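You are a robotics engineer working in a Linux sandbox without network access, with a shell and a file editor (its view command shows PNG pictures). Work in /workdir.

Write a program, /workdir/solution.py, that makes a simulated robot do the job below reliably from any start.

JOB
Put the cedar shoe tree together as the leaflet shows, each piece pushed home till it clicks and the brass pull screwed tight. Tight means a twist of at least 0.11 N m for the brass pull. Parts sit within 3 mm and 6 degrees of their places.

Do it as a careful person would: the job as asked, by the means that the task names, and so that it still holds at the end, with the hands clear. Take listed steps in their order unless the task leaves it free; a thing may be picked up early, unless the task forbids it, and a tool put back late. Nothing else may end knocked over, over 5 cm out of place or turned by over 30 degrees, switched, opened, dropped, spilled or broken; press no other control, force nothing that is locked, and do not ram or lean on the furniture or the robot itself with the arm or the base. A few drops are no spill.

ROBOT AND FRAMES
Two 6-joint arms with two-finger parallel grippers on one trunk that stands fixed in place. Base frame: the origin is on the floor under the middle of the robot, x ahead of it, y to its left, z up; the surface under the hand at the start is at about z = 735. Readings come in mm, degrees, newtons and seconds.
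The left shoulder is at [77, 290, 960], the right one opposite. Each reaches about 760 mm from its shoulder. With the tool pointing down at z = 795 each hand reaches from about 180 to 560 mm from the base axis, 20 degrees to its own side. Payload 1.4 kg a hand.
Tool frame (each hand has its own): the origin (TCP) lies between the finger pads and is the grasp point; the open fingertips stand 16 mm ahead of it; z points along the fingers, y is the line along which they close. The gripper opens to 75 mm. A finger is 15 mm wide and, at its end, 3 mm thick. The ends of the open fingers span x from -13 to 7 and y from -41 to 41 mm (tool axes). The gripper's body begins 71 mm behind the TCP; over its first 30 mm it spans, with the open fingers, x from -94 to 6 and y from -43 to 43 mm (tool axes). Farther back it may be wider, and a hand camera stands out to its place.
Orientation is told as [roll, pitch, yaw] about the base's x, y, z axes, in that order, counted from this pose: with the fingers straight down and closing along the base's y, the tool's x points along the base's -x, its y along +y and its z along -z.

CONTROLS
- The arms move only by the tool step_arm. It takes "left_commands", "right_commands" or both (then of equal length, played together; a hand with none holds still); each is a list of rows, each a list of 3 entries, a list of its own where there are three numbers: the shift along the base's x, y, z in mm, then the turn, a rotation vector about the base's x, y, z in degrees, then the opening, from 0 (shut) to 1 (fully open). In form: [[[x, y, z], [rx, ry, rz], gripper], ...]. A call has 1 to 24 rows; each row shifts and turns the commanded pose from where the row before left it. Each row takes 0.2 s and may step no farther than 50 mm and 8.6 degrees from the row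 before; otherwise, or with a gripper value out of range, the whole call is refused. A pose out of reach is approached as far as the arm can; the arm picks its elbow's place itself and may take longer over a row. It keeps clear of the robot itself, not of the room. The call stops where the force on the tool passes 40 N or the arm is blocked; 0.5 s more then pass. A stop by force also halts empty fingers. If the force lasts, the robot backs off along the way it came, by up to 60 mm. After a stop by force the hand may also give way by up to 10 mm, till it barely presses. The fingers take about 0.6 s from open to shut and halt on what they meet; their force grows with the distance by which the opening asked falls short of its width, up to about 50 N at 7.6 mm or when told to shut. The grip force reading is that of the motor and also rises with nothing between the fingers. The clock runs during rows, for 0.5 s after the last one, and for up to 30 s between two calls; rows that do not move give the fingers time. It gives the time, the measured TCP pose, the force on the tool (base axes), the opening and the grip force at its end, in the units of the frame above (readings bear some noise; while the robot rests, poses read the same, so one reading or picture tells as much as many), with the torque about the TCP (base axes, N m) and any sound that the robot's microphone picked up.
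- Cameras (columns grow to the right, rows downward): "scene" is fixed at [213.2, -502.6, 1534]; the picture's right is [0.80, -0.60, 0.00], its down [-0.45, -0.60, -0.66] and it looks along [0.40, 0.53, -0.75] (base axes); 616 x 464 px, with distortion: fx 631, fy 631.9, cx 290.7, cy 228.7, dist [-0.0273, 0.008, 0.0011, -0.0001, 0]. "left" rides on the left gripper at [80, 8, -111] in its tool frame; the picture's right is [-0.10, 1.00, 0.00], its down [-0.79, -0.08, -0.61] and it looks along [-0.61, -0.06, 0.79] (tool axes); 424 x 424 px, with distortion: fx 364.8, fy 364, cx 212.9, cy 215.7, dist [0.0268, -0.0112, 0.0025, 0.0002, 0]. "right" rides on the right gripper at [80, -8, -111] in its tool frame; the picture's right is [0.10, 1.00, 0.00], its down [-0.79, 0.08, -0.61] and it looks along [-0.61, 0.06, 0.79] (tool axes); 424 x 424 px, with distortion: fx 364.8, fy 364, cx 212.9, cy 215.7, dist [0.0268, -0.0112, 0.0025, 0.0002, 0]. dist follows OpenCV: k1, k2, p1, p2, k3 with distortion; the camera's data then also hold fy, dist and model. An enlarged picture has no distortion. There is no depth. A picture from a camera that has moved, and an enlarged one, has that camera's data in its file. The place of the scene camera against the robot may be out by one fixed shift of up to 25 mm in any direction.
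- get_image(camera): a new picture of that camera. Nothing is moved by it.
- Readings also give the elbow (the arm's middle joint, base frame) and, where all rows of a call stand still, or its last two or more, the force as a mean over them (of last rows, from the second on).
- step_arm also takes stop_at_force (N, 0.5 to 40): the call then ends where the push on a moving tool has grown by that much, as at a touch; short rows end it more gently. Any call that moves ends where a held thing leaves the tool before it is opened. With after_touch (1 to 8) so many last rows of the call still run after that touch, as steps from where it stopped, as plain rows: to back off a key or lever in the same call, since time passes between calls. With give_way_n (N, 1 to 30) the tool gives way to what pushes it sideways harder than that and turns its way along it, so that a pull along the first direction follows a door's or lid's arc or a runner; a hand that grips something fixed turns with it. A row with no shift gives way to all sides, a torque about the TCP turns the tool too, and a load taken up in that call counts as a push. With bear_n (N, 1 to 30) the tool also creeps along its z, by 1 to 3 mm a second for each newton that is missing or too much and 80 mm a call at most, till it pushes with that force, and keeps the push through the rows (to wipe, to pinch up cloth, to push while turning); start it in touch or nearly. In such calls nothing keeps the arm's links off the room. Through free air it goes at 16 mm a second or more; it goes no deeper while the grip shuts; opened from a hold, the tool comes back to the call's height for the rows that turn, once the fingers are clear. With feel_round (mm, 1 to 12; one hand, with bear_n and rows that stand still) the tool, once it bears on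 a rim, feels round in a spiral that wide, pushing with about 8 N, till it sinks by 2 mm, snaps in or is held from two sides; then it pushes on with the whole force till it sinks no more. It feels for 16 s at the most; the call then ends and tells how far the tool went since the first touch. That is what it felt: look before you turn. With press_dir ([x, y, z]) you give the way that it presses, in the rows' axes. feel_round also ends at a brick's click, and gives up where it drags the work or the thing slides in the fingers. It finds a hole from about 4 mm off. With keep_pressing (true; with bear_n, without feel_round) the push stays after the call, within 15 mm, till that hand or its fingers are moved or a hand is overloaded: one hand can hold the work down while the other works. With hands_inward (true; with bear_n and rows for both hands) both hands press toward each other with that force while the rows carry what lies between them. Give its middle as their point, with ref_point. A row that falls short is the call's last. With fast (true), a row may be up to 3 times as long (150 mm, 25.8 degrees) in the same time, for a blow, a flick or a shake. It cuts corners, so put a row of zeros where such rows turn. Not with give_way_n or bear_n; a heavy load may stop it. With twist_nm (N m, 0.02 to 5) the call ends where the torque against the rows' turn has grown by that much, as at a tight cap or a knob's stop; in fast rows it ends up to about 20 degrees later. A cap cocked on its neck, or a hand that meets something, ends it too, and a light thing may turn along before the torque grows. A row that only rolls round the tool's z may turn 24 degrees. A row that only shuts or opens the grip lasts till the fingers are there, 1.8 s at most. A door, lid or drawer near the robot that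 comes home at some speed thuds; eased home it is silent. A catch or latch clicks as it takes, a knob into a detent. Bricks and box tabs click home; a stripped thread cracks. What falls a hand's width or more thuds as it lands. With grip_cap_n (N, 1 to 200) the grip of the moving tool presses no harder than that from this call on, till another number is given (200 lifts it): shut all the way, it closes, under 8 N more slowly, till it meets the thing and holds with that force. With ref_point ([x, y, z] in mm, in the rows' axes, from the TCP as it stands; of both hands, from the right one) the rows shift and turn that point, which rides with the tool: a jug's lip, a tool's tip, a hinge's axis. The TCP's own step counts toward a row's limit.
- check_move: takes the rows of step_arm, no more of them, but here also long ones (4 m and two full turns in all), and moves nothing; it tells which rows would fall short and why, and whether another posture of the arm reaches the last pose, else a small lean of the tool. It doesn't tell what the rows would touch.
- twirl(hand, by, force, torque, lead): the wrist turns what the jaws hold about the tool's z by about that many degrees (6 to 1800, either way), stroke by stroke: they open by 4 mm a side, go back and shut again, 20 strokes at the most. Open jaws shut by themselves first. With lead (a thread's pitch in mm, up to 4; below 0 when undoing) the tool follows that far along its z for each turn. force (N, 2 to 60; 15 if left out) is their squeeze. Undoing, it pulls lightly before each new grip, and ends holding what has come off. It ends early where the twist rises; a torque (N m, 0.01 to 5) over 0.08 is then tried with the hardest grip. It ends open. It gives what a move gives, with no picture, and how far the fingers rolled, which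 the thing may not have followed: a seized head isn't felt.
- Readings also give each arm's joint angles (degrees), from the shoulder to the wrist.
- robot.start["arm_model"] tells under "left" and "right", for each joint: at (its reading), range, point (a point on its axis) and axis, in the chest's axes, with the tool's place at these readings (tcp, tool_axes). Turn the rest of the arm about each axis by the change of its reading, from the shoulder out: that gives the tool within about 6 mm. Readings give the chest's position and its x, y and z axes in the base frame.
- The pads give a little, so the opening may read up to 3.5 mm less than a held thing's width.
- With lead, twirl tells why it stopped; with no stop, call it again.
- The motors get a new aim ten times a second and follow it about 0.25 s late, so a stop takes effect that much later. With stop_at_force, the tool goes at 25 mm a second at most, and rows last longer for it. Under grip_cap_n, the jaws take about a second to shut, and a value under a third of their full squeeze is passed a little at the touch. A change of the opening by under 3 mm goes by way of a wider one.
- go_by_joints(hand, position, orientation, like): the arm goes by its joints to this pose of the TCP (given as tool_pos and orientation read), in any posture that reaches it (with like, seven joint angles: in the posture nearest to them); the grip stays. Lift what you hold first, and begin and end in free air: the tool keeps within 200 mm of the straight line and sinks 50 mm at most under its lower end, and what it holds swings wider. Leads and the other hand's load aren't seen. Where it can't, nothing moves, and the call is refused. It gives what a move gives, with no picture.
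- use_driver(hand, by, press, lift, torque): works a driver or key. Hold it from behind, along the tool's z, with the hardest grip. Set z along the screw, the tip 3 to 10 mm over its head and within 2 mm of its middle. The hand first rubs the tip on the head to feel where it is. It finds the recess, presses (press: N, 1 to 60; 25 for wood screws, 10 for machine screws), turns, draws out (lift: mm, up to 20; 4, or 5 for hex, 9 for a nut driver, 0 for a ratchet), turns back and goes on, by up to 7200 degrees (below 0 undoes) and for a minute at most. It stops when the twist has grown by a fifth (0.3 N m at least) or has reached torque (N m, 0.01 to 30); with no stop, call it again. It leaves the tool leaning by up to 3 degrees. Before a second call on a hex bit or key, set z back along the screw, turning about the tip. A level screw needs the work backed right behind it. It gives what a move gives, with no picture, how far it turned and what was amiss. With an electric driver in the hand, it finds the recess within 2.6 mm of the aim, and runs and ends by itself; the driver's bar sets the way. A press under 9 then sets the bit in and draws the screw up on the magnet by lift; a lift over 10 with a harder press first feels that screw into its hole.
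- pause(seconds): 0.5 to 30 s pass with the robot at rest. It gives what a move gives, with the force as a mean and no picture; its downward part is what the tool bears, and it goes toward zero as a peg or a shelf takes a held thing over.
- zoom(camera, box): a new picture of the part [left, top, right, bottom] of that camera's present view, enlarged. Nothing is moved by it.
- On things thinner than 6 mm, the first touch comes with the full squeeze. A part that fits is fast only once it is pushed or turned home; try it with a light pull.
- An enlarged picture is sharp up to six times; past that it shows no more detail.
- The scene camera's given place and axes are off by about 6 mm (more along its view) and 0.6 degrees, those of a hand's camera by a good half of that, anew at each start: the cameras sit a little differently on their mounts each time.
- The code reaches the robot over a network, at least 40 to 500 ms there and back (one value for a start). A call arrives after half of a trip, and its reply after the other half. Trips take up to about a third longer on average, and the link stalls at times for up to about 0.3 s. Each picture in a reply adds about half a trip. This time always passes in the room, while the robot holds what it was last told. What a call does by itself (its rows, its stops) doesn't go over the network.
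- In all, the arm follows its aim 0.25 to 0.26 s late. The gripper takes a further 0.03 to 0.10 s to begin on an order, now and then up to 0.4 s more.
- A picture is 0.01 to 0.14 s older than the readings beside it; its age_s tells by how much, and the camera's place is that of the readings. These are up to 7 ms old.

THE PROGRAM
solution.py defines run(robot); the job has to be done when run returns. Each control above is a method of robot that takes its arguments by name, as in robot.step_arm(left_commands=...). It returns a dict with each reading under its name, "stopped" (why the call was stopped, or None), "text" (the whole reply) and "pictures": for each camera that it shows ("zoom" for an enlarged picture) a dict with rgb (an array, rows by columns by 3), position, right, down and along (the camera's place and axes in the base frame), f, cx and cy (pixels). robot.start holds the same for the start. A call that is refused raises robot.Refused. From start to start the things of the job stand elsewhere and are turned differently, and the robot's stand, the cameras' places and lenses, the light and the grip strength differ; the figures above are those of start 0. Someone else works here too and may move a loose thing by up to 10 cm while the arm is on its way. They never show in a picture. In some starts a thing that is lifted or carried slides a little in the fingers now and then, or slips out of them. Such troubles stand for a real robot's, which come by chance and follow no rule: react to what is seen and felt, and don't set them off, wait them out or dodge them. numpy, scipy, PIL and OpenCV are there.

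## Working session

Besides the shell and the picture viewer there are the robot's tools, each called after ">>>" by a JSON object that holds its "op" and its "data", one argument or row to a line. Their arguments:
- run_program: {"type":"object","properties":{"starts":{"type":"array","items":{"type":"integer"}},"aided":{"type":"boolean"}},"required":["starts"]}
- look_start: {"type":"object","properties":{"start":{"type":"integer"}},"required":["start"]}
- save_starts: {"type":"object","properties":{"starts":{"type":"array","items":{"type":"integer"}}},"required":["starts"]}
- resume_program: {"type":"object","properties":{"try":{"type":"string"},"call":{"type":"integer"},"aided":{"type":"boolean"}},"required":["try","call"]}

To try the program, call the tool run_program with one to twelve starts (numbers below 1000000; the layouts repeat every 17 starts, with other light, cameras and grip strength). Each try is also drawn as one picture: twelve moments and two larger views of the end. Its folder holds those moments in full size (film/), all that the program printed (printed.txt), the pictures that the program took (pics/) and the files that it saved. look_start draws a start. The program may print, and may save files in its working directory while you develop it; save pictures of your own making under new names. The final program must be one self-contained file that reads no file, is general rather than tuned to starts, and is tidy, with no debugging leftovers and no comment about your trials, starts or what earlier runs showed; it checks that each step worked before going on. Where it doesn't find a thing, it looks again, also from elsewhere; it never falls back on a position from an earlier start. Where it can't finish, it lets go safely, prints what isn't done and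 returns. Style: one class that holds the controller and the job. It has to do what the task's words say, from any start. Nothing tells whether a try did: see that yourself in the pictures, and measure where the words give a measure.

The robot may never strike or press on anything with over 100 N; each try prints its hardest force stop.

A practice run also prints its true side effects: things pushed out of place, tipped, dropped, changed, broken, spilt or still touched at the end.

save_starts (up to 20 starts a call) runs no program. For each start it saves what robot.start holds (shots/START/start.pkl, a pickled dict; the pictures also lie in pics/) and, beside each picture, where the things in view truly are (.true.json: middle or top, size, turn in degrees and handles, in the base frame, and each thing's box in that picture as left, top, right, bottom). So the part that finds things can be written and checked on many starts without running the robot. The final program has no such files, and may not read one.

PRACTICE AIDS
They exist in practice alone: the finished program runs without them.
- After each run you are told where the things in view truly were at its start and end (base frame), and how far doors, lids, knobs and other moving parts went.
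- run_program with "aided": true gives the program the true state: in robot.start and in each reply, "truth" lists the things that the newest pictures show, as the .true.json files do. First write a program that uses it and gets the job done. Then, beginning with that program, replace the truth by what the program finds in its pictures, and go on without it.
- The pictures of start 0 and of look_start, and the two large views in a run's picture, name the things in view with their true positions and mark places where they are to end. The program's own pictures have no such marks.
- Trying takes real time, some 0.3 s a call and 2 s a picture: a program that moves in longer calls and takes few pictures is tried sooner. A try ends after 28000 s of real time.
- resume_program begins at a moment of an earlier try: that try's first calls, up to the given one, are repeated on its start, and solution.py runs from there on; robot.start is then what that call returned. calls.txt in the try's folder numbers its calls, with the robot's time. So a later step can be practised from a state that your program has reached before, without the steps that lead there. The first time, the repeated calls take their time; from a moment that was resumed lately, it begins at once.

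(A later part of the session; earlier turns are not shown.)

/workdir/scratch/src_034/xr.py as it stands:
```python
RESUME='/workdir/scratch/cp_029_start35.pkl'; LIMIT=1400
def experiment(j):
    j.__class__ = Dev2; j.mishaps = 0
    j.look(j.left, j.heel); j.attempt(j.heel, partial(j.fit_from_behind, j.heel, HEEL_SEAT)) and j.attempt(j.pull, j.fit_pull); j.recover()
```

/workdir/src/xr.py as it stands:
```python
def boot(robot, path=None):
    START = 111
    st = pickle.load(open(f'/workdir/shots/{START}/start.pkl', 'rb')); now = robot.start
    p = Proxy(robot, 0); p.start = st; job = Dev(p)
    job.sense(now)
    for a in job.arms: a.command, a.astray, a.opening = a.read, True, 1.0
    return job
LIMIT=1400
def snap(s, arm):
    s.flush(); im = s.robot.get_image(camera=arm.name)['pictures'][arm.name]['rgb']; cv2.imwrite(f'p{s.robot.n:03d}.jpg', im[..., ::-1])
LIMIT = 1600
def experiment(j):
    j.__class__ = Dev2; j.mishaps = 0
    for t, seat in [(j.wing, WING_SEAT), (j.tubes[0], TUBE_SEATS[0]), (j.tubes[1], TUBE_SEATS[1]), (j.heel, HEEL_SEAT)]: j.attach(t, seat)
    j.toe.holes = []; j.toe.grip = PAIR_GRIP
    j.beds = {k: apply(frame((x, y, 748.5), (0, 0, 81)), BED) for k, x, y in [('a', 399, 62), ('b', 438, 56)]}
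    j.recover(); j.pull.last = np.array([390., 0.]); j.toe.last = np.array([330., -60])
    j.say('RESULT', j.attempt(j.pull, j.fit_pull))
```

```bash
cd /workdir; cat scratch/t13.py | head -40; (time python3 scratch/t13.py > scratch/o2.txt 2>&1); diff scratch/o1.txt scratch/o2.txt | head -40; echo 'LIMIT = 1400' > src/xr.py; tools/build.sh src/dev.py src/xf.py src/xr.py
```

```text
__import__('sys').path.insert(0,'tools'); __import__('sys').path.insert(0,'scratch')
import io,contextlib
with contextlib.redirect_stdout(io.StringIO()): from t2 import *
f=lambda p:None if p is None else (int(p[0,3]),int(p[1,3]),round(heading(p)))
class Dry(ShoeTreeJob):
    def pick(s,arm,thing,grip=None):
        G=s.plan_grasp(arm,thing,grip or thing.grip); s.notes.append(f'{arm.name[0]}:{thing.name.split()[0]}'+('NONE!' if G is None else str(np.round(twist(G.square,inverse(G.turn)@G.pose)[3:]).astype(int).tolist()).replace(' ','').replace('[0,0,0]','')))
        s.G=G,arm
    def put_down(s,thing,pose):
        G,arm=s.G; start=thing.pose@G.turn; thing.holder,thing.pose=arm,inverse(G.square); arm.q=s.posture(arm,start@G.square)[0]; worst=[0]
        def move(arm,*goals,**k):
            q=arm.q
            for p in paced(s.tool(arm),goals,30): q,m=joints_for(arm,p,q); worst.append(m)
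        s.move=move; s.see=lambda *a:None; s.carry(thing,pose)
        if max(worst)>3: s.notes.append(f'MISS{max(worst):.0f}')
        s.lay(thing,pose); s.notes.append(str(f(pose)).replace(' ',''))
def layout(s):
    P=truth(s); j=Dry(Fake(pickle.load(open(f'shots/{s}/start.pkl','rb')))); j.notes=[]
    j.toe.pose,j.wing.pose,j.heel.pose,j.pull.pose=P['toe'],P['wing'],P['heel'],on_table(*P['pull'][:2,3],0)
    for t,y in zip(j.tubes,(20,-20)):
        R=P['rest']; R=R if heading(R)<0 else R@frame(turn=(0,0,180)); t.pose=R@frame((0,y,18)); j.beds[t.name]=apply(t.pose,BED)
    T={}
    for c in('scene','left','right'):
        for t in json.load(open(f'shots/{s}/pics/000_{c}.true.json'))['things']: T[t['name']]=t
    for n,t in T.items():
        if n in('pin block','tie bar','knurled nut','tube rest'):
            c,z=t['centre'],t['size']; j.surveyed|=room(on_table(c[0],c[1],t['yaw']),[(-z[0]/2,z[0]/2,-z[1]/2,z[1]/2)],CELLS)<0
    return j
def dry(j):
    j.stage(j.wing,WING_WORK); j.pick(j.right,j.wing); j.attach(j.wing,WING_SEAT); j.toe.grip=PAIR_GRIP
    for t,q in list(zip(j.tubes,TUBE_SEATS))+[(j.heel,HEEL_SEAT)]:
        j.stage(t,REAR_WORK); j.ready(t); j.pick(j.left,t); j.attach(t,q)
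        if j.plan_grasp(j.right,j.toe,STEADY_GRIP) is None: j.notes.append('STEADY NONE!')
if __name__=='__main__':
  for s in range(17):
    j=layout(s); t0=time.time()
    try:
        dry(j); j.stage(j.pull,REAR_WORK); j.ready(j.pull); j.pick(j.left,j.pull)
        yaws=[yaw for yaw in range(-120,51,10) if j.reachable(j.left,j.over_stud(9,yaw)@hand_pose((0,0,0),0),spare=-3)]; j.notes.append(f'{min(yaws)}..{max(yaws)}')
    except Trouble as e: j.notes.append(str(e))
1,17c1,17
< 0 r:toe (296,-80,-90) r:side l:first l:second l:heel[-8,0,2] r:brass (400,160,70) l:brass -120..50 1.2
< 1 r:toe (328,180,-90) r:side l:first l:second l:heel r:brass (432,100,-10) l:brass -120..50 1.5
< 2 r:toe (328,-80,-90) r:side l:first[-4,0,1] l:second l:heel r:brass (416,20,20) l:brass -120..50 1.1
< 3 r:toe[4,0,-1] MISS3 (304,-100,-90) r:side l:first l:second l:heel r:brass (400,-60,40) l:brass -120..50 0.9
< 4 r:toe (328,-80,-90) r:side l:first[-8,0,3] l:second l:heel r:brass (400,80,20) l:brass -120..50 1.1
< 5 r:toe (304,180,-90) r:side l:first l:second l:heel r:brass (408,120,-10) l:brass -120..50 2.0
< 6 r:toe (320,-140,-98) r:side[4,0,11] l:first[-2,0,-6] l:second[-2,0,-6] l:heel r:brass (416,0,20) l:brass -120..50 1.9
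< 7 r:toe[7,0,-3] MISS6 (312,-100,-90) r:side[3,0,12] l:first l:second l:heel[-1,0,-6] r:brass (400,120,20) l:brass -120..50 1.1
< 8 r:toe[4,0,-1] MISS7 (328,-80,-90) r:side[4,0,11] l:first[-19,0,7] l:second[-11,0,4] l:heel[-8,0,2] r:brass (432,0,20) l:brass -120..50 1.8
< 9 r:toe (304,40,-90) r:side l:first l:second l:heel r:brass (400,-60,60) l:brass -120..50 0.9
< 10 r:toe (328,160,-90) r:side l:first l:second l:heel r:brass (432,20,20) l:brass -120..50 0.9
< 11 r:toe[7,0,-3] MISS7 (328,-80,-90) r:side l:first[-4,0,1] l:second l:heel r:brass (400,80,20) l:brass -120..50 1.0
< 12 r:toe (312,-80,-90) r:side l:first l:second l:heel r:brass (392,80,40) l:brass -120..50 0.9
< 13 r:toe (328,-80,-90) r:side[1,0,6] l:first[-8,0,3] l:second l:heel r:brass (408,60,20) l:brass -120..50 1.1
< 14 r:toe (296,-80,-90) r:side l:first l:second l:heel r:brass (400,140,20) l:brass -120..50 0.9
< 15 r:toe (328,180,-90) r:side l:first l:second l:heel[-11,1,-9] r:brass (448,60,20) l:brass -120..50 1.2
< 16 r:toe (320,160,-90) r:side l:first l:second l:heel r:brass (424,100,-10) l:brass -120..50 1.0
---
> 0 r:toe (296,-80,-90) r:side l:first l:second l:heel[-8,0,2] r:brass (400,160,70) l:brass -120..50 0.9
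> 1 r:toe (328,180,-90) r:side l:first l:second l:heel r:brass (432,100,-10) l:brass -120..50 1.0
> 2 r:toe (328,-80,-90) r:side l:first[-4,0,1] l:second l:heel r:brass (416,20,20) l:brass -120..50 0.9
> 3 r:toe[4,0,-1] MISS3 (304,-100,-90) r:side l:first l:second l:heel r:brass (400,-60,40) l:brass -120..50 0.8
> 4 r:toe (328,-80,-90) r:side l:first[-8,0,3] l:second l:heel r:brass (400,80,20) l:brass -120..50 0.9
> 5 r:toe (304,180,-90) r:side l:first l:second l:heel r:brass (408,120,-10) l:brass -120..50 1.6
> 6 r:toe (320,-140,-98) r:side[4,0,11] l:first[-2,0,-6] l:second[-2,0,-6] l:heel r:brass (416,0,20) l:brass -120..50 1.4
> 7 r:toe[7,0,-3] MISS6 (312,-100,-90) r:side[3,0,12] l:first l:second l:heel[-1,0,-6] r:brass (400,120,20) l:brass -120..50 0.9
> 8 r:toe[4,0,-1] MISS7 (328,-80,-90) r:side[4,0,11] l:first[-19,0,7] l:second[-11,0,4] l:heel[-8,0,2] r:brass (432,0,20) l:brass -120..50 1.5
> 9 r:toe (304,40,-90) r:side l:first l:second l:heel r:brass (400,-60,60) l:brass -120..50 0.7
> 10 r:toe (328,160,-90) r:side l:first l:second l:heel r:brass (432,20,20) l:brass -120..50 0.7
> 11 r:toe[7,0,-3] MISS7 (328,-80,-90) r:side l:first[-4,0,1] l:second l:heel r:brass (400,80,20) l:brass -120..50 0.9
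> 12 r:toe (312,-80,-90) r:side l:first l:second l:heel r:brass (392,80,40) l:brass -120..50 0.7
> 13 r:toe (328,-80,-90) r:side[1,0,6] l:first[-8,0,3] l:second l:heel r:brass (408,60,20) l:brass -120..50 0.9
> 14 r:toe (296,-80,-90) r:side l:first l:second l:heel r:brass (400,140,20) l:brass -120..50 0.7
> 15 r:toe (328,180,-90) r:side l:first l:second l:heel[-11,1,-9] r:brass (448,60,20) l:brass -120..50 1.0
> 16 r:toe (320,160,-90) r:side l:first l:second l:heel r:brass (424,100,-10) l:brass -120..50 0.8
real	0m16.647s
user	0m16.674s
sys	0m0.080s
```

>>> {"op": "run_program", "data": {
  "starts": [17,18,21,25,35,38,52,59,108,109,110,111]
}}

```text
start 17: the program ran to its end; ended at 670 s after 373 calls; force stops 0; side effects: none; picture: runs/051_start17/film.png
truly, at the start (base frame, mm): cedar toe block middle [549.0, -99.0, 761.0], turned -168.0 degrees; cedar side wing middle [471.0, -115.0, 759.0], turned -71.0 degrees; brass tube middle [393.0, 44.0, 753.0], turned 148.0 degrees; brass tube middle [427.0, 23.0, 753.0], turned 148.0 degrees; cedar heel block middle [561.0, 118.0, 760.0], turned -3.0 degrees; brass pull middle [377.0, -89.0, 749.0], turned -12.0 degrees; pivot pin middle [430.0, 278.0, 759.0], turned 180.0 degrees; last pin middle [430.0, 330.0, 773.0], turned 180.0 degrees; pin block middle [430.0, 330.0, 749.0], turned -90.0 degrees; tube rest middle [410.0, 33.0, 744.0], turned -122.0 degrees; pivot pin middle [430.0, 382.0, 759.0], turned 180.0 degrees; knurled nut middle [505.0, 325.0, 744.0], turned 180.0 degrees; height ring middle [505.0, 385.0, 741.0], turned 180.0 degrees; tie bar middle [567.0, 325.0, 740.0], turned -88.0 degrees
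truly, at the end (base frame, mm): cedar toe block middle [306.0, -139.0, 761.0], turned -7.0 degrees; cedar side wing middle [265.0, -131.0, 759.0], turned -6.0 degrees; brass tube middle [298.0, -44.0, 771.0], turned 178.0 degrees; brass tube middle [298.0, -44.0, 749.0], turned 178.0 degrees; cedar heel block middle [296.0, 21.0, 760.0], turned -180.0 degrees; brass pull middle [296.0, 13.0, 800.0], turned 66.0 degrees; pivot pin middle [430.0, 382.0, 759.0], turned 180.0 degrees; last pin middle [430.0, 330.0, 773.0], turned 180.0 degrees; pin block middle [430.0, 330.0, 749.0], turned -90.0 degrees; pivot pin middle [430.0, 278.0, 759.0], turned 180.0 degrees; height ring middle [505.0, 385.0, 741.0], turned 180.0 degrees; knurled nut middle [505.0, 325.0, 744.0], turned 180.0 degrees; tie bar middle [567.0, 325.0, 740.0], turned -88.0 degrees; clamp arm middle [498.0, 696.0, 748.0], turned -93.0 degrees; tube rest middle [410.0, 33.0, 744.0], turned -122.0 degrees
The shoe tree is put together.
[373] CHECKPOINT end t 669.7

start 18: the program ran to its end; ended at 843 s after 449 calls; force stops 0; side effects: none; picture: runs/051_start18/film.png
truly, at the start (base frame, mm): cedar toe block middle [549.0, -149.0, 761.0], turned -168.0 degrees; cedar side wing middle [458.0, -49.0, 759.0], turned -23.0 degrees; brass tube middle [347.0, -9.0, 753.0], turned 175.0 degrees; brass tube middle [387.0, -12.0, 753.0], turned 175.0 degrees; cedar heel block middle [467.0, 130.0, 760.0], turned -11.0 degrees; brass pull middle [566.0, -312.0, 749.0], turned -77.0 degrees; tube rest middle [367.0, -11.0, 744.0], turned -95.0 degrees; last pin middle [430.0, 280.0, 773.0], turned 180.0 degrees; pin block middle [430.0, 280.0, 749.0], turned -90.0 degrees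; pivot pin middle [430.0, 332.0, 759.0], turned 180.0 degrees; height ring middle [505.0, 335.0, 741.0], turned 180.0 degrees; tie bar middle [567.0, 275.0, 740.0], turned -88.0 degrees; shoe tree leaflet middle [743.0, -60.0, 868.0], turned -79.0 degrees
truly, at the end (base frame, mm): cedar toe block middle [329.0, 128.0, 761.0], turned -8.0 degrees; cedar side wing middle [288.0, 137.0, 759.0], turned 14.0 degrees; brass tube middle [322.0, 223.0, 771.0], turned 178.0 degrees; brass tube middle [322.0, 223.0, 749.0], turned 178.0 degrees; cedar heel block middle [321.0, 288.0, 760.0], turned -180.0 degrees; brass pull middle [321.0, 281.0, 800.0], turned -136.0 degrees; pivot pin middle [430.0, 332.0, 759.0], turned 180.0 degrees; last pin middle [430.0, 280.0, 773.0], turned 180.0 degrees; pin block middle [430.0, 280.0, 749.0], turned -90.0 degrees; pivot pin middle [430.0, 228.0, 759.0], turned 180.0 degrees; height ring middle [505.0, 335.0, 741.0], turned 180.0 degrees; knurled nut middle [505.0, 275.0, 744.0], turned 180.0 degrees; tie bar middle [567.0, 275.0, 740.0], turned -88.0 degrees; clamp arm middle [498.0, 646.0, 748.0], turned -93.0 degrees; tube rest middle [360.0, -32.0, 744.0], turned -82.0 degrees
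Trouble with the side wing: the toe block has slid in the fingers.
Trouble with the brass pull: the brass pull has slipped out of the fingers.
The shoe tree is put together.
[449] CHECKPOINT end t 842.5

start 21: the program ran to its end; ended at 298 s after 183 calls; force stops 0; side effects: wt wing is still touched; picture: runs/051_start21/film.png
truly, at the start (base frame, mm): cedar toe block middle [549.0, -99.0, 761.0], turned -168.0 degrees; cedar side wing middle [452.0, -161.0, 759.0], turned -59.0 degrees; brass tube middle [525.0, 75.0, 753.0], turned 173.0 degrees; brass tube middle [565.0, 70.0, 753.0], turned 173.0 degrees; cedar heel block middle [444.0, 153.0, 760.0], turned -12.0 degrees; brass pull middle [631.0, -109.0, 749.0], turned 40.0 degrees; pivot pin middle [430.0, 278.0, 759.0], turned 180.0 degrees; last pin middle [430.0, 330.0, 773.0], turned 180.0 degrees; pin block middle [430.0, 330.0, 749.0], turned -90.0 degrees; tube rest middle [545.0, 72.0, 744.0], turned -97.0 degrees; knurled nut middle [505.0, 325.0, 744.0], turned 180.0 degrees; tie bar middle [567.0, 325.0, 740.0], turned -88.0 degrees
truly, at the end (base frame, mm): cedar toe block middle [532.0, -64.0, 761.0], turned -170.0 degrees; cedar side wing middle [434.0, -79.0, 770.0], turned -148.0 degrees; brass tube middle [525.0, 75.0, 753.0], turned 173.0 degrees; brass tube middle [565.0, 70.0, 753.0], turned 173.0 degrees; cedar heel block middle [444.0, 153.0, 760.0], turned -12.0 degrees; brass pull middle [631.0, -109.0, 749.0], turned 40.0 degrees; tube rest middle [545.0, 72.0, 744.0], turned -97.0 degrees; pivot pin middle [430.0, 382.0, 759.0], turned 180.0 degrees; last pin middle [430.0, 330.0, 773.0], turned 180.0 degrees; pin block middle [430.0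, 330.0, 749.0], turned -90.0 degrees; pivot pin middle [430.0, 278.0, 759.0], turned 180.0 degrees; height ring middle [505.0, 385.0, 741.0], turned 180.0 degrees; knurled nut middle [505.0, 325.0, 744.0], turned 180.0 degrees; tie bar middle [567.0, 325.0, 740.0], turned -88.0 degrees; shoe tree leaflet middle [797.0, -157.0, 868.0], turned -90.0 degrees; clamp arm middle [498.0, 696.0, 748.0], turned -93.0 degrees
th the side wing: the side wing does not go onto its pins.
Trouble with the side wing: the right hand fell 50 mm short of its goal.
Trouble with the side wing: the side wing does not go onto its pins.
Trouble with the side wing: the right hand fell 43 mm short of its goal.
Trouble with the side wing: the side wing does not go onto its pins.
Trouble with the side wing: the right hand fell 39 mm short of its goal.
Trouble with the side wing: the toe block is not where it should be.
RuntimeError: the toe block is not where it should be
    if (s.robot.last['t'] > globals().get('LIMIT', 900) or s.mishaps > 6) and among(s.pull, s.things): raise V
ValueError: dev limit
[183] CHECKPOINT end t 297.6

start 25: the program ran to its end; ended at 930 s after 507 calls; force stops 0; side effects: none; picture: runs/051_start25/film.png
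truly, at the start (base frame, mm): cedar toe block middle [599.0, -249.0, 761.0], turned -168.0 degrees; cedar side wing middle [512.0, -284.0, 759.0], turned -27.0 degrees; brass tube middle [478.0, -103.0, 753.0], turned 163.0 degrees; brass tube middle [517.0, -115.0, 753.0], turned 163.0 degrees; cedar heel block middle [538.0, 35.0, 760.0], turned -14.0 degrees; brass pull middle [515.0, -396.0, 749.0], turned 22.0 degrees; pivot pin middle [480.0, 128.0, 759.0], turned 180.0 degrees; pin block middle [480.0, 180.0, 749.0], turned -90.0 degrees; tube rest middle [498.0, -109.0, 744.0], turned -107.0 degrees; knurled nut middle [555.0, 175.0, 744.0], turned 180.0 degrees; tie bar middle [617.0, 175.0, 740.0], turned -88.0 degrees
truly, at the end (base frame, mm): cedar toe block middle [336.0, -137.0, 761.0], turned 3.0 degrees; cedar side wing middle [295.0, -129.0, 759.0], turned 60.0 degrees; brass tube middle [328.0, -43.0, 749.0], turned -2.0 degrees; brass tube middle [328.0, -43.0, 771.0], turned -2.0 degrees; cedar heel block middle [327.0, 23.0, 760.0], turned 171.0 degrees; brass pull middle [328.0, 15.0, 800.0], turned 115.0 degrees; pivot pin middle [480.0, 232.0, 759.0], turned 180.0 degrees; last pin middle [480.0, 180.0, 773.0], turned 180.0 degrees; pin block middle [480.0, 180.0, 749.0], turned -90.0 degrees; clamp arm middle [548.0, 546.0, 748.0], turned -93.0 degrees; pivot pin middle [480.0, 128.0, 759.0], turned 180.0 degrees; height ring middle [555.0, 235.0, 741.0], turned 180.0 degrees; tube rest middle [492.0, -108.0, 744.0], turned -108.0 degrees; knurled nut middle [555.0, 175.0, 744.0], turned 180.0 degrees
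Trouble with the brass pull: the brass pull has slipped out of the fingers.
Trouble with the brass pull: the brass pull is out of reach.
Trouble with the brass pull: the brass pull is not to be found.
Trouble with the brass pull: the brass pull has slipped out of the fingers.
The shoe tree is put together.
[507] CHECKPOINT end t 929.9

start 35: the program ran to its end; ended at 797 s after 410 calls; force stops 0; side effects: none; picture: runs/051_start35/film.png
truly, at the start (base frame, mm): cedar toe block middle [549.0, -149.0, 761.0], turned -168.0 degrees; cedar side wing middle [458.0, -49.0, 759.0], turned -23.0 degrees; brass tube middle [347.0, -9.0, 753.0], turned 175.0 degrees; brass tube middle [387.0, -12.0, 753.0], turned 175.0 degrees; cedar heel block middle [467.0, 130.0, 760.0], turned -11.0 degrees; brass pull middle [566.0, -312.0, 749.0], turned -77.0 degrees; pivot pin middle [430.0, 228.0, 759.0], turned 180.0 degrees; tube rest middle [367.0, -11.0, 744.0], turned -95.0 degrees; last pin middle [430.0, 280.0, 773.0], turned 180.0 degrees; pin block middle [430.0, 280.0, 749.0], turned -90.0 degrees; knurled nut middle [505.0, 275.0, 744.0], turned 180.0 degrees; height ring middle [505.0, 335.0, 741.0], turned 180.0 degrees; tie bar middle [567.0, 275.0, 740.0], turned -88.0 degrees
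truly, at the end (base frame, mm): cedar toe block middle [329.0, 122.0, 761.0], turned -7.0 degrees; cedar side wing middle [288.0, 131.0, 760.0], turned -11.0 degrees; brass tube middle [323.0, 217.0, 771.0], turned 177.0 degrees; brass tube middle [323.0, 217.0, 749.0], turned 177.0 degrees; cedar heel block middle [323.0, 282.0, 760.0], turned 179.0 degrees; brass pull middle [323.0, 275.0, 800.0], turned -28.0 degrees; pivot pin middle [430.0, 332.0, 759.0], turned 180.0 degrees; last pin middle [430.0, 280.0, 773.0], turned 180.0 degrees; pin block middle [430.0, 280.0, 749.0], turned -90.0 degrees; pivot pin middle [430.0, 228.0, 759.0], turned 180.0 degrees; height ring middle [505.0, 335.0, 741.0], turned 180.0 degrees; knurled nut middle [505.0, 275.0, 744.0], turned 180.0 degrees; tie bar middle [567.0, 275.0, 740.0], turned -88.0 degrees; tube rest middle [370.0, -11.0, 744.0], turned -95.0 degrees
The shoe tree is put together.
[410] CHECKPOINT end t 797.4

start 38: the program ran to its end; ended at 751 s after 390 calls; force stops 0; side effects: none; picture: runs/051_start38/film.png
truly, at the start (base frame, mm): cedar toe block middle [549.0, -99.0, 761.0], turned -168.0 degrees; cedar side wing middle [452.0, -161.0, 759.0], turned -59.0 degrees; brass tube middle [525.0, 75.0, 753.0], turned 173.0 degrees; brass tube middle [565.0, 70.0, 753.0], turned 173.0 degrees; cedar heel block middle [444.0, 153.0, 760.0], turned -12.0 degrees; brass pull middle [631.0, -109.0, 749.0], turned 40.0 degrees; pivot pin middle [430.0, 278.0, 759.0], turned 180.0 degrees; last pin middle [430.0, 330.0, 773.0], turned 180.0 degrees; pin block middle [430.0, 330.0, 749.0], turned -90.0 degrees; pivot pin middle [430.0, 382.0, 759.0], turned 180.0 degrees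; knurled nut middle [505.0, 325.0, 744.0], turned 180.0 degrees; tube rest middle [545.0, 72.0, 744.0], turned -97.0 degrees; height ring middle [505.0, 385.0, 741.0], turned 180.0 degrees; tie bar middle [567.0, 325.0, 740.0], turned -88.0 degrees
truly, at the end (base frame, mm): cedar toe block middle [358.0, -133.0, 761.0], turned -178.0 degrees; cedar side wing middle [317.0, -124.0, 759.0], turned 159.0 degrees; brass tube middle [354.0, -38.0, 749.0], turned 176.0 degrees; brass tube middle [354.0, -38.0, 771.0], turned -4.0 degrees; cedar heel block middle [355.0, 27.0, 760.0], turned -8.0 degrees; brass pull middle [355.0, 19.0, 800.0], turned 114.0 degrees; pivot pin middle [430.0, 382.0, 759.0], turned 180.0 degrees; last pin middle [430.0, 330.0, 773.0], turned 180.0 degrees; pin block middle [430.0, 330.0, 749.0], turned -90.0 degrees; pivot pin middle [430.0, 278.0, 759.0], turned 180.0 degrees; height ring middle [505.0, 385.0, 741.0], turned 180.0 degrees; knurled nut middle [505.0, 325.0, 744.0], turned 180.0 degrees; tie bar middle [567.0, 325.0, 740.0], turned -88.0 degrees; clamp arm middle [498.0, 696.0, 748.0], turned -93.0 degrees
Trouble with the side wing: the side wing does not face its pins.
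The shoe tree is put together.
[390] CHECKPOINT end t 750.3

start 52: the program ran to its end; ended at 684 s after 354 calls; force stops 0; side effects: none; picture: runs/051_start52/film.png
truly, at the start (base frame, mm): cedar toe block middle [549.0, -149.0, 761.0], turned -168.0 degrees; cedar side wing middle [458.0, -49.0, 759.0], turned -23.0 degrees; brass tube middle [347.0, -9.0, 753.0], turned 175.0 degrees; brass tube middle [387.0, -12.0, 753.0], turned 175.0 degrees; cedar heel block middle [467.0, 130.0, 760.0], turned -11.0 degrees; brass pull middle [566.0, -312.0, 749.0], turned -77.0 degrees; tube rest middle [367.0, -11.0, 744.0], turned -95.0 degrees; pivot pin middle [430.0, 228.0, 759.0], turned 180.0 degrees; last pin middle [430.0, 280.0, 773.0], turned 180.0 degrees; pin block middle [430.0, 280.0, 749.0], turned -90.0 degrees; knurled nut middle [505.0, 275.0, 744.0], turned 180.0 degrees; height ring middle [505.0, 335.0, 741.0], turned 180.0 degrees; shoe tree leaflet middle [743.0, -60.0, 868.0], turned -79.0 degrees; tie bar middle [567.0, 275.0, 740.0], turned -88.0 degrees
truly, at the end (base frame, mm): cedar toe block middle [331.0, 121.0, 761.0], turned -179.0 degrees; cedar side wing middle [290.0, 129.0, 759.0], turned -156.0 degrees; brass tube middle [324.0, 216.0, 771.0], turned 178.0 degrees; brass tube middle [324.0, 216.0, 749.0], turned 178.0 degrees; cedar heel block middle [322.0, 281.0, 760.0], turned -6.0 degrees; brass pull middle [323.0, 273.0, 800.0], turned -26.0 degrees; pivot pin middle [430.0, 332.0, 759.0], turned 180.0 degrees; last pin middle [430.0, 280.0, 773.0], turned 180.0 degrees; pin block middle [430.0, 280.0, 749.0], turned -90.0 degrees; pivot pin middle [430.0, 228.0, 759.0], turned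 180.0 degrees; height ring middle [505.0, 335.0, 741.0], turned 180.0 degrees; knurled nut middle [505.0, 275.0, 744.0], turned 180.0 degrees; tie bar middle [567.0, 275.0, 740.0], turned -88.0 degrees; tube rest middle [367.0, -11.0, 744.0], turned -95.0 degrees
The shoe tree is put together.
[354] CHECKPOINT end t 684.4

start 59: the program ran to its end; ended at 855 s after 471 calls; force stops 0; side effects: none; picture: runs/051_start59/film.png
truly, at the start (base frame, mm): cedar toe block middle [599.0, -249.0, 761.0], turned -168.0 degrees; cedar side wing middle [512.0, -284.0, 759.0], turned -27.0 degrees; brass tube middle [478.0, -103.0, 753.0], turned 163.0 degrees; brass tube middle [517.0, -115.0, 753.0], turned 163.0 degrees; cedar heel block middle [538.0, 35.0, 760.0], turned -14.0 degrees; brass pull middle [515.0, -396.0, 749.0], turned 22.0 degrees; pivot pin middle [480.0, 128.0, 759.0], turned 180.0 degrees; pin block middle [480.0, 180.0, 749.0], turned -90.0 degrees; pivot pin middle [480.0, 232.0, 759.0], turned 180.0 degrees; tube rest middle [498.0, -109.0, 744.0], turned -107.0 degrees; tie bar middle [617.0, 175.0, 740.0], turned -88.0 degrees
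truly, at the end (base frame, mm): cedar toe block middle [334.0, -139.0, 761.0], turned -10.0 degrees; cedar side wing middle [293.0, -128.0, 760.0], turned -3.0 degrees; brass tube middle [333.0, -44.0, 749.0], turned -6.0 degrees; brass tube middle [333.0, -44.0, 771.0], turned -6.0 degrees; cedar heel block middle [336.0, 21.0, 760.0], turned 176.0 degrees; brass pull middle [336.0, 14.0, 800.0], turned 97.0 degrees; last pin middle [480.0, 180.0, 773.0], turned 180.0 degrees; pin block middle [480.0, 180.0, 749.0], turned -90.0 degrees; pivot pin middle [480.0, 128.0, 759.0], turned 180.0 degrees; height ring middle [555.0, 235.0, 741.0], turned 180.0 degrees; knurled nut middle [555.0, 175.0, 744.0], turned 180.0 degrees; tube rest middle [496.0, -110.0, 744.0], turned -107.0 degrees
Trouble with the side wing: the side wing has slipped out of the fingers.
Trouble with the heel block: the heel block has slid in the fingers.
Trouble with the heel block: the heel block has slid in the fingers.
The shoe tree is put together.
[471] CHECKPOINT end t 854.6

start 108: the program ran to its end; ended at 806 s after 391 calls; force stops 0; side effects: none; picture: runs/051_start108/film.png
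truly, at the start (base frame, mm): cedar toe block middle [499.0, -49.0, 761.0], turned -168.0 degrees; cedar side wing middle [484.0, -184.0, 759.0], turned -12.0 degrees; brass tube middle [361.0, 142.0, 753.0], turned 142.0 degrees; brass tube middle [392.0, 117.0, 753.0], turned 142.0 degrees; cedar heel block middle [517.0, 211.0, 760.0], turned 32.0 degrees; brass pull middle [580.0, 14.0, 749.0], turned 82.0 degrees; tube rest middle [377.0, 129.0, 744.0], turned -128.0 degrees; pivot pin middle [380.0, 328.0, 759.0], turned 180.0 degrees; last pin middle [380.0, 380.0, 773.0], turned 180.0 degrees; pin block middle [380.0, 380.0, 749.0], turned -90.0 degrees; pivot pin middle [380.0, 432.0, 759.0], turned 180.0 degrees; knurled nut middle [455.0, 375.0, 744.0], turned 180.0 degrees; tie bar middle [517.0, 375.0, 740.0], turned -88.0 degrees; height ring middle [455.0, 435.0, 741.0], turned 180.0 degrees
truly, at the end (base frame, mm): cedar toe block middle [323.0, -201.0, 761.0], turned 180.0 degrees; cedar side wing middle [283.0, -187.0, 759.0], turned -173.0 degrees; brass tube middle [329.0, -106.0, 771.0], turned 169.0 degrees; brass tube middle [329.0, -106.0, 749.0], turned 169.0 degrees; cedar heel block middle [337.0, -42.0, 760.0], turned -15.0 degrees; brass pull middle [337.0, -49.0, 800.0], turned 161.0 degrees; last pin middle [380.0, 380.0, 773.0], turned 180.0 degrees; pivot pin middle [380.0, 432.0, 759.0], turned 180.0 degrees; pivot pin middle [380.0, 328.0, 759.0], turned 180.0 degrees; pin block middle [380.0, 380.0, 749.0], turned -90.0 degrees; knurled nut middle [455.0, 375.0, 744.0], turned 180.0 degrees; height ring middle [455.0, 435.0, 741.0], turned 180.0 degrees; tie bar middle [517.0, 375.0, 740.0], turned -88.0 degrees; tube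 rest middle [378.0, 129.0, 744.0], turned -128.0 degrees; clamp arm middle [448.0, 746.0, 748.0], turned -93.0 degrees
The shoe tree is put together.
[391] CHECKPOINT end t 805.9

start 109: the program ran to its end; ended at 862 s after 435 calls; force stops 0; side effects: none; picture: runs/051_start109/film.png
truly, at the start (base frame, mm): cedar toe block middle [599.0, -149.0, 761.0], turned -168.0 degrees; cedar side wing middle [504.0, -201.0, 759.0], turned -12.0 degrees; brass tube middle [398.0, -2.0, 753.0], turned 174.0 degrees; brass tube middle [437.0, -6.0, 753.0], turned 174.0 degrees; cedar heel block middle [488.0, 148.0, 760.0], turned -15.0 degrees; brass pull middle [532.0, -291.0, 749.0], turned -12.0 degrees; tube rest middle [418.0, -4.0, 744.0], turned -96.0 degrees; pivot pin middle [480.0, 228.0, 759.0], turned 180.0 degrees; last pin middle [480.0, 280.0, 773.0], turned 180.0 degrees; pin block middle [480.0, 280.0, 749.0], turned -90.0 degrees; pivot pin middle [480.0, 332.0, 759.0], turned 180.0 degrees; knurled nut middle [555.0, 275.0, 744.0], turned 180.0 degrees
truly, at the end (base frame, mm): cedar toe block middle [327.0, -150.0, 761.0], turned -6.0 degrees; cedar side wing middle [286.0, -142.0, 759.0], turned 18.0 degrees; brass tube middle [320.0, -55.0, 771.0], turned 177.0 degrees; brass tube middle [320.0, -55.0, 749.0], turned 177.0 degrees; cedar heel block middle [319.0, 10.0, 760.0], turned 179.0 degrees; brass pull middle [319.0, 2.0, 800.0], turned 64.0 degrees; pivot pin middle [480.0, 332.0, 759.0], turned 180.0 degrees; last pin middle [480.0, 280.0, 773.0], turned 180.0 degrees; pin block middle [480.0, 280.0, 749.0], turned -90.0 degrees; pivot pin middle [480.0, 228.0, 759.0], turned 180.0 degrees;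 height ring middle [555.0, 335.0, 741.0], turned 180.0 degrees; knurled nut middle [555.0, 275.0, 744.0], turned 180.0 degrees; tie bar middle [617.0, 275.0, 740.0], turned -88.0 degrees; clamp arm middle [548.0, 646.0, 748.0], turned -93.0 degrees; tube rest middle [414.0, -4.0, 744.0], turned -96.0 degrees
The shoe tree is put together.
[435] CHECKPOINT end t 861.8

start 110: the program ran to its end; ended at 1019 s after 522 calls; force stops 0; side effects: none; picture: runs/051_start110/film.png
truly, at the start (base frame, mm): cedar toe block middle [599.0, -249.0, 761.0], turned -168.0 degrees; cedar side wing middle [512.0, -284.0, 759.0], turned -27.0 degrees; brass tube middle [478.0, -103.0, 753.0], turned 163.0 degrees; brass tube middle [517.0, -115.0, 753.0], turned 163.0 degrees; cedar heel block middle [538.0, 35.0, 760.0], turned -14.0 degrees; brass pull middle [515.0, -396.0, 749.0], turned 22.0 degrees; pivot pin middle [480.0, 128.0, 759.0], turned 180.0 degrees; tube rest middle [498.0, -109.0, 744.0], turned -107.0 degrees; pin block middle [480.0, 180.0, 749.0], turned -90.0 degrees; pivot pin middle [480.0, 232.0, 759.0], turned 180.0 degrees; tie bar middle [617.0, 175.0, 740.0], turned -88.0 degrees
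truly, at the end (base frame, mm): cedar toe block middle [338.0, -140.0, 761.0], turned -8.0 degrees; cedar side wing middle [298.0, -129.0, 760.0], turned -7.0 degrees; brass tube middle [338.0, -45.0, 749.0], turned -6.0 degrees; brass tube middle [338.0, -45.0, 771.0], turned -6.0 degrees; cedar heel block middle [342.0, 20.0, 760.0], turned 174.0 degrees; brass pull middle [341.0, 13.0, 800.0], turned 97.0 degrees; last pin middle [480.0, 180.0, 773.0], turned 180.0 degrees; pin block middle [480.0, 180.0, 749.0], turned -90.0 degrees; height ring middle [555.0, 235.0, 741.0], turned 180.0 degrees; pivot pin middle [480.0, 128.0, 759.0], turned 180.0 degrees; knurled nut middle [555.0, 175.0, 744.0], turned 180.0 degrees; tube rest middle [497.0, -111.0, 744.0], turned -107.0 degrees
Trouble with the heel block: the heel block has slid in the fingers.
The shoe tree is put together.
[522] CHECKPOINT end t 1018.8

start 111: the program ran to its end; ended at 692 s after 382 calls; force stops 0; side effects: none; picture: runs/051_start111/film.png
truly, at the start (base frame, mm): cedar toe block middle [499.0, -99.0, 761.0], turned -168.0 degrees; cedar side wing middle [434.0, -178.0, 759.0], turned -53.0 degrees; brass tube middle [399.0, 62.0, 753.0], turned 171.0 degrees; brass tube middle [438.0, 56.0, 753.0], turned 171.0 degrees; cedar heel block middle [443.0, 183.0, 760.0], turned 26.0 degrees; brass pull middle [333.0, -120.0, 749.0], turned 51.0 degrees; tube rest middle [419.0, 59.0, 744.0], turned -99.0 degrees; pivot pin middle [380.0, 278.0, 759.0], turned 180.0 degrees; last pin middle [380.0, 330.0, 773.0], turned 180.0 degrees; pin block middle [380.0, 330.0, 749.0], turned -90.0 degrees; knurled nut middle [455.0, 325.0, 744.0], turned 180.0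 degrees; tie bar middle [517.0, 325.0, 740.0], turned -88.0 degrees
truly, at the end (base frame, mm): cedar toe block middle [322.0, -17.0, 761.0], turned 9.0 degrees; cedar side wing middle [282.0, -7.0, 759.0], turned 64.0 degrees; brass tube middle [318.0, 78.0, 771.0], turned 175.0 degrees; brass tube middle [318.0, 78.0, 749.0], turned 175.0 degrees; cedar heel block middle [320.0, 144.0, 760.0], turned 31.0 degrees; brass pull middle [319.0, 136.0, 800.0], turned 126.0 degrees; pivot pin middle [380.0, 382.0, 759.0], turned 180.0 degrees; last pin middle [380.0, 330.0, 773.0], turned 180.0 degrees; pin block middle [380.0, 330.0, 749.0], turned -90.0 degrees; pivot pin middle [380.0, 278.0, 759.0], turned 180.0 degrees; height ring middle [455.0, 385.0, 741.0], turned 180.0 degrees; knurled nut middle [455.0, 325.0, 744.0], turned 180.0 degrees; tie bar middle [517.0, 325.0, 740.0], turned -88.0 degrees; tube rest middle [419.0, 59.0, 744.0], turned -98.0 degrees
The shoe tree is put together.
[382] CHECKPOINT end t 692.0
```

```bash
cd /workdir; cut -c1-200 runs/051_start21/log.txt | sed -n 1,135p
```

```text
[1] move left to [283.6 390.  940.9] miss [-0.5  0.8 -0.2 -0.1  0.6  0.2]
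[2] move right to [ 342.1 -221.3  984.9] miss [-0.5  0.7 -0.2 -0.3  0.3 -0. ]
[3] track right fingers: True q=[0.79, 0.79] shown=0.67 n=110 [-0.1  1.6 -3.8  0.  -0.  -0.1] 
[3] detect right toe block: True (array([535.8, -28.8, 735. ]), -90) 
[3] detect right side wing: True (array([ 485.9, -103.4,  735. ]), -100) 
[3] detect right first tube: True (array([521.7,  89.2, 753. ]), -97) 
[3] detect right brass pull: True (array([628.9, -96.9, 735. ]), 0) 
[4] move left to [318.3 157.9 986.8] miss [-0.4 -1.7 -0.2 -0.4 -0.3 -0. ]
[5] track left fingers: True q=[0.81, 0.81] shown=0.65 n=108 [ 1.9 -0.9 -4.6  0.1 -0.   0. ] 
[5] track left toe block: True q=[1.0] shown=0.71 n=70 [23.8  2.3  2.2  0.4 -0.3 -2.9] 
[5] track left side wing: True q=[1.0] shown=0.63 n=52 [ 0.7  1.7 -1.7  0.4  0.4  0.4] 
[5] detect left heel block: True (array([427. , 132.4, 735. ]), -127) 
[5] track left first tube: True q=[1.0] shown=1.00 n=90 [ 1.8 -0.4 -0.   0.   0.  -0.3] 
[5] detect left second tube: True (array([562.8,  73.6, 753. ]), -98) 
[5] track left brass pull: True q=[0.97] shown=1.00 n=28 [-0.9 -0.6 -0.5 -0.   0.1 -0.1] 
[5] CHECKPOINT side_wing t 10.1
[5] wing misfit [ 74.9 -47.3   0.    0.    0.   -9.8]
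[5] PICK right toe block
[6] move left to [283.6 390.  940.9] miss [-0.3  0.7  0.1  0.2 -0.1 -0. ]
[8] move right to [ 545.2 -136.4  834.6] miss [-0.8 -0.8 -3.5 -0.   0.3  0.2]
[9] track right toe block: True q=[0.7, 0.74] shown=0.90 n=211 [-3.5 -3.8 -0.9 -0.3 -0.1  0.2] 
[9] track right side wing: True q=[0.82] shown=0.41 n=103 [-1.1  0.2 -1.3  0.3  0.4 -0.1] 
[9] track right heel block: True q=[0.93] shown=0.60 n=66 [ 0.8 -0.3 -0.  -0.  -0.   0.2] 
[9] track right second tube: True q=[0.82] shown=0.98 n=58 [-0.1 -1.1  0.3  0.1  0.   0.2] 
[9] track right brass pull: True q=[0.93] shown=1.00 n=78 [-0.5  0.2  0.3 -0.  -0.1  0.1] 
[10] move right to [ 542.5 -101.9  806.8] miss [ 0.1 -0.9 -0.9  0.2 -0.   0.1]
[11] track right toe block: True q=[0.8, 0.8] shown=0.72 n=172 [-0.6 -0.2 -0.2 -0.   0.  -0.1] 
[11] track right heel block: True q=[0.94] shown=0.42 n=52 [ 0.1  0.1  0.6 -0.1  0.   0. ] 
[11] track right first tube: True q=[0.9] shown=0.76 n=52 [ 0.1 -0.8  0.2  0.   0.   0. ] 
[11] track right brass pull: True q=[0.86] shown=0.72 n=59 [-0.3  0.1  0.  -0.   0.   0. ] 
[12] move right to [ 542.5 -100.   802.2] miss [ 0.5 -0.5  1.9  0.2 -0.1  0.2]
[13] move right to [542.6 -81.3 755.8] miss [ 1.5  1.1  2.5  0.3 -0.3  0.4]
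[14] move right to [542.6 -81.3 755.8] miss [ 0.3 -0.5 -2.2 -0.  -0.  -0.1]
[15] move right to [542.6 -81.3 755.8] miss [ 0.3  0.1  0.5 -0.1  0.1 -0.1]
[16] gap right 0 -> 51.7 force 31.6
[17] track right toe block held: True q=[0.91, 0.93] shown=0.67 n=148 [-0.9  0.6  0.5 -0.4  0.3 -0.4] 
[17] PUT toe block [328. -80. 735.] -90
[18] move right to [ 339.2 -122.8  824.2] miss [-1.8 -2.3 -1.7 -0.3  0.2 -0.3]
[19] track right toe block held: True q=[0.3, 0.99] shown=0.74 n=165 [ 1.2  2.4 -0.5 -2.6 -0.4 -3.2] 
[20] move right to [ 338.1 -121.3  766.9] miss [-2.5  0.2 -0.7 -0.2  0.4 -0.1]
[21] track right toe block held: True q=[0.99] shown=0.72 n=161 [ 0. -0.  0. -0.  0.  0.] 
[22] move right to [ 338.1 -121.3  754.9] miss [-1.6 -1.3  2.1 -0.2  0.4  0. ]
[23] gap right 66.8 -> 66.8 force 0.0
[24] move right to [ 336.4 -144.   811.8] miss [ 2.6  0.   1.9  0.  -0.3 -0.1]
[25] move right to [ 340.  -180.3  836.7] miss [ 2.5  0.2  1.7  0.2 -0.7 -0.2]
[26] track right toe block: True q=[0.86, 0.86] shown=0.98 n=235 [ 1.1  1.7  0.7 -0.2  0.  -0.2] 
[26] track right side wing: True q=[1.0] shown=0.33 n=76 [ 0.3  0.4  0.2  0.1  0.  -0.1] 
[26] track right first tube: True q=[0.8] shown=0.69 n=40 [ 0.   0.7  0.2  0.   0.1 -0.1] 
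[26] PICK right side wing
[27] move right to [ 438.  -203.6  835.8] miss [-0.3  0.2  0.3  0.1 -0.2  0.1]
[28] track right toe block: True q=[0.86] shown=0.53 n=134 [ 1.5 -0.4 -1.8 -0.2 -0.1  0. ] 
[28] track right side wing: True q=[0.97] shown=1.00 n=200 [0.1 0.2 0.4 0.1 0.  0.1] 
[28] track right heel block: True q=[0.98] shown=0.90 n=87 [ 0.4 -0.2 -0.8  0.1 -0.2  0.1] 
[28] track right second tube: True q=[0.92] shown=1.00 n=48 [ 0.3  0.2  0.3  0.1 -0.   0. ] 
[29] move right to [ 443.8 -167.   806.7] miss [-1.6  0.  -0.6  0.   0.4  0. ]
[30] track right toe block: True q=[0.98] shown=0.32 n=84 [-0.9 -0.4  0.6  0.   0.1  0.1] 
[30] track right side wing: True q=[0.98] shown=0.93 n=190 [-0.8 -0.5 -0.2  0.   0.   0.1] 
[30] track right heel block: True q=[1.0] shown=0.53 n=58 [ 0.1 -0.2  0.1 -0.   0.   0. ] 
[30] track right second tube: True q=[0.91] shown=0.88 n=46 [ 0.2  0.2  0.2  0.  -0.   0.1] 
[31] move right to [ 443.9 -165.5  802. ] miss [-1.1  0.7 -1.5  0.   0.2  0. ]
[32] move right to [ 446.9 -148.7  755. ] miss [ 0.9  0.3  0.9  0.1 -0.   0.2]
[33] move right to [ 446.9 -148.7  755. ] miss [ 1.   0.2  1.1  0.1 -0.   0.2]
[34] move right to [ 446.9 -148.7  755. ] miss [ 0.1  0.4  0.2  0.1 -0.   0.2]
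[35] gap right 0 -> 24.1 force 31.2
[36] track right side wing held: True q=[0.97] shown=0.79 n=149 [-0.6 -0.1  0.4 -0.1 -0.   0.1] 
[37] move right to [ 268.6 -125.1  830.4] miss [-0.5  0.1 -1.5 -0.2  0.1 -0.1]
[38] track right side wing held: True q=[0.97] shown=0.79 n=148 [-0.2 -0.  -0.1  0.   0.1  0. ] 
[38] track right toe block: True q=[0.99] shown=0.51 n=136 [-3.3 -1.3  1.1 -0.1  0.3  0. ] 
[38] track right heel block: True q=[0.94] shown=0.86 n=102 [-0.   0.2  0.2 -0.1  0.  -0.1] 
[39] move right to [ 270.7 -125.1  765.3] miss [-1.1 -1.6 -0.5 -0.   0.2 -0.1]
[40] move right to [ 270.7 -125.1  765.3] miss [ 0.2 -0.5 -0.2 -0.2 -0.1 -0. ]
[41] track right side wing held: True q=[0.97] shown=0.76 n=144 [-0.1 -0.  -0.  -0.   0.1  0. ] 
[41] track right toe block: True q=[0.98] shown=0.32 n=76 [ 0.  -0.8 -0.  -0.1 -0.  -0. ] 
[42] move right to [ 279.2 -125.   755.8] miss [ 0.8 -1.1  0.7  0.  -0.1 -0.1]
[43] move right to [ 279.2 -125.   755.8] miss [ 0.6  1.   0.2  0.1 -0.2 -0. ]
[44] move right to [ 279.2 -125.   755.8] miss [ 0.  -0.2  0.1  0.2  0.2 -0.1]
[45] track right side wing held: True q=[0.96] shown=0.76 n=143 [-0.1 -0.  -0.   0.   0.   0. ] 
[45] track right toe block: True q=[0.89, 0.89] shown=0.28 n=63 [-0.1  0.5  0.4  0.   0.1 -0.1] 
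[46] move right to [ 279.3 -124.9  754.9] miss [-1.5 -0.5 -1.2 -0.2  0.3 -0.2]
[47] move right to [ 279.3 -124.9  754.9] miss [ 0.6 -0.4 -0.1 -0.  -0.2  0. ]
[48] move right to [ 279.3 -124.9  752.4] miss [ 0.1  1.   0.8  0.1 -0.1  0.2]
[49] gap right 30.1 -> 30.1 force 0.1
[50] move right to [ 279.5 -123.5  808.1] miss [ 1.1  1.2  0.8  0.1 -0.2  0. ]
[51] move right to [ 309.9 -142.5  837. ] miss [ 1.5  0.3  0.2  0.3 -0.5 -0.1]
[52] track right toe block: True q=[0.97] shown=0.59 n=152 [ 2.2  2.7 -0.5  0.  -0.1  0.2] 
[52] track right side wing: True q=[0.99] shown=0.78 n=167 [ 0.2  1.8 -0.2  0.  -0.   0.2] 
[52] wing misfit [ -2.  -16.5   0.    0.    0.   -0. ]
[53] move right to [ 260.8 -130.5  755. ] miss [-1.6 -0.7 -0.3 -0.2  0.  -0. ]
[54] move right to [ 260.8 -130.5  755. ] miss [-0.  -0.2 -0.2 -0.2  0.   0.1]
[55] move right to [ 275.8 -130.4  755. ] miss [-1.2  0.3  0.4 -0.2  0.1  0. ]
[56] track right toe block: True q=[0.91, 0.97] shown=0.35 n=80 [-0.1  3.   0.2 -0.   0.  -0.1] 
[56] track right side wing: True q=[0.99] shown=0.59 n=111 [-0.7 -1.2 -0.  -0.  -0.   0. ] 
[56] wing misfit [ -2.5 -10.2   0.    0.    0.    0. ]
[57] move right to [ 284.7 -130.2  755. ] miss [-1.7 -0.  -0.  -0.2  0.3  0. ]
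[58] track right toe block: True q=[0.99] shown=0.37 n=83 [ 0.   8.9  0.   0.   0.  -0.3] 
[58] track right side wing: True q=[0.96] shown=0.60 n=114 [ 0.4 -1.5 -0.  -0.  -0.  -0.3] 
[58] wing misfit [ -2.1 -10.1   0.    0.    0.    0. ]
[59] move right to [ 295.6 -129.8  755. ] miss [-1.8  0.4  0.7 -0.2  0.5  0.2]
[60] track right toe block: True q=[0.0, 0.99] shown=0.38 n=87 [ 0.7 12.  -0.3 -0.  -0.  -1.1] 
[60] track right side wing: True q=[0.98] shown=0.60 n=114 [-0.1 -0.1 -0.   0.   0.  -1.2] 
[60] wing misfit [ -2.6 -10.1   0.    0.    0.   -0.1]
[61] move right to [ 294.5 -129.3  810. ] miss [-0.3  1.2  0.6  0.1  0.   0.2]
[62] move right to [ 333.3 -143.1  837. ] miss [ 0.5 -0.3  0.5  0.1 -0.4  0.1]
[63] track right toe block: True q=[0.97] shown=0.61 n=155 [ 0.4  1.5 -0.3  0.  -0.1 -0.3] 
[63] track right side wing: True q=[1.0] shown=0.77 n=165 [-0.   1.  -0.3  0.1 -0.  -0.1] 
[63] wing misfit [ -2.4 -10.2   0.    0.    0.    0.1]
Trouble with the side wing: the side wing does not go onto its pins.
[63] RECOVER
[64] move right to [ 283.6 -390.   940.9] miss [ 1.1  0.8 -0.5  0.2 -0.1  0. ]
[64] wing misfit [ -2.4 -10.2   0.    0.    0.    0.1]
[64] PICK right side wing
[65] move right to [ 308.6 -176.5  835.8] miss [-0.5 -0.1  0.3 -0.3  0.4  0.1]
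[66] track right toe block: True q=[0.88] shown=0.77 n=184 [-1.5 -1.3 -0.4  0.   0.2  0.5] 
[66] track right side wing: True q=[0.97] shown=0.97 n=194 [ 0.3  0.  -0.  -0.   0.  -0.2] 
[67] move right to [ 309.2 -139.7  806.7] miss [-1.2 -0.6  0.3  0.  -0.   0. ]
[68] track right toe block: True q=[0.96] shown=0.60 n=146 [-0.4  0.   0.6 -0.   0.  -0.2] 
[68] track right side wing: True q=[0.98] shown=0.88 n=180 [-0.1 -0.   0.  -0.  -0.   0. ] 
[69] move right to [ 309.4 -138.1  802. ] miss [-0.6  0.5 -0.8 -0.2  0.   0.2]
[70] move right to [ 309.8 -121.   755. ] miss [35.3 18.8 29.3  3.8 -7.7 -0.2]
Trouble with the side wing: the right hand fell 50 mm short of its goal.
[71] RECOVER
[72] gap right 71.8 -> 71.8 force 0.0
[73] move right to [ 337.4 -125.9  837.6] miss [ 1.7  0.2  0.7  0.2 -0.2 -0.2]
[74] move right to [ 335.  -162.9  859.6] miss [-0.2  0.4  0.3  0.3 -0.2 -0.1]
[75] move right to [ 283.6 -390.   940.9] miss [-0.5  1.   0.2  0.1  0.1  0.1]
[75] wing misfit [ -2.2 -10.2   0.    0.    0.    0. ]
[75] PICK right side wing
[76] move right to [ 308.5 -176.9  835.8] miss [-0.  -0.6  0.6 -0.1  0.2 -0.1]
[77] track right toe block: False q=[0.0] shown=0.85 n=205  
[77] detect right toe block: True (array([398.8, -50.5, 735. ]), -93) 
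[77] track right side wing: True q=[0.47, 0.95] shown=1.00 n=195 [-4.5 15.5  0.1 -0.1  0.1 -6.1] 
[78] move right to [ 313.7 -132.1  806.7] miss [-0.3 -0.2 -0.1 -0.   0.2  0.1]
[79] track right toe block: True q=[0.81] shown=0.44 n=105 [ 0.1  1.5  1.1  0.2  0.  -0.2] 
[79] track right side wing: True q=[0.98] shown=0.92 n=188 [ 0.2  0.   0.1 -0.  -0.  -0. ] 
[80] move right to [ 314.8 -130.2  802. ] miss [-1.  -1.  -2.1 -0.3  0.  -0.2]
```

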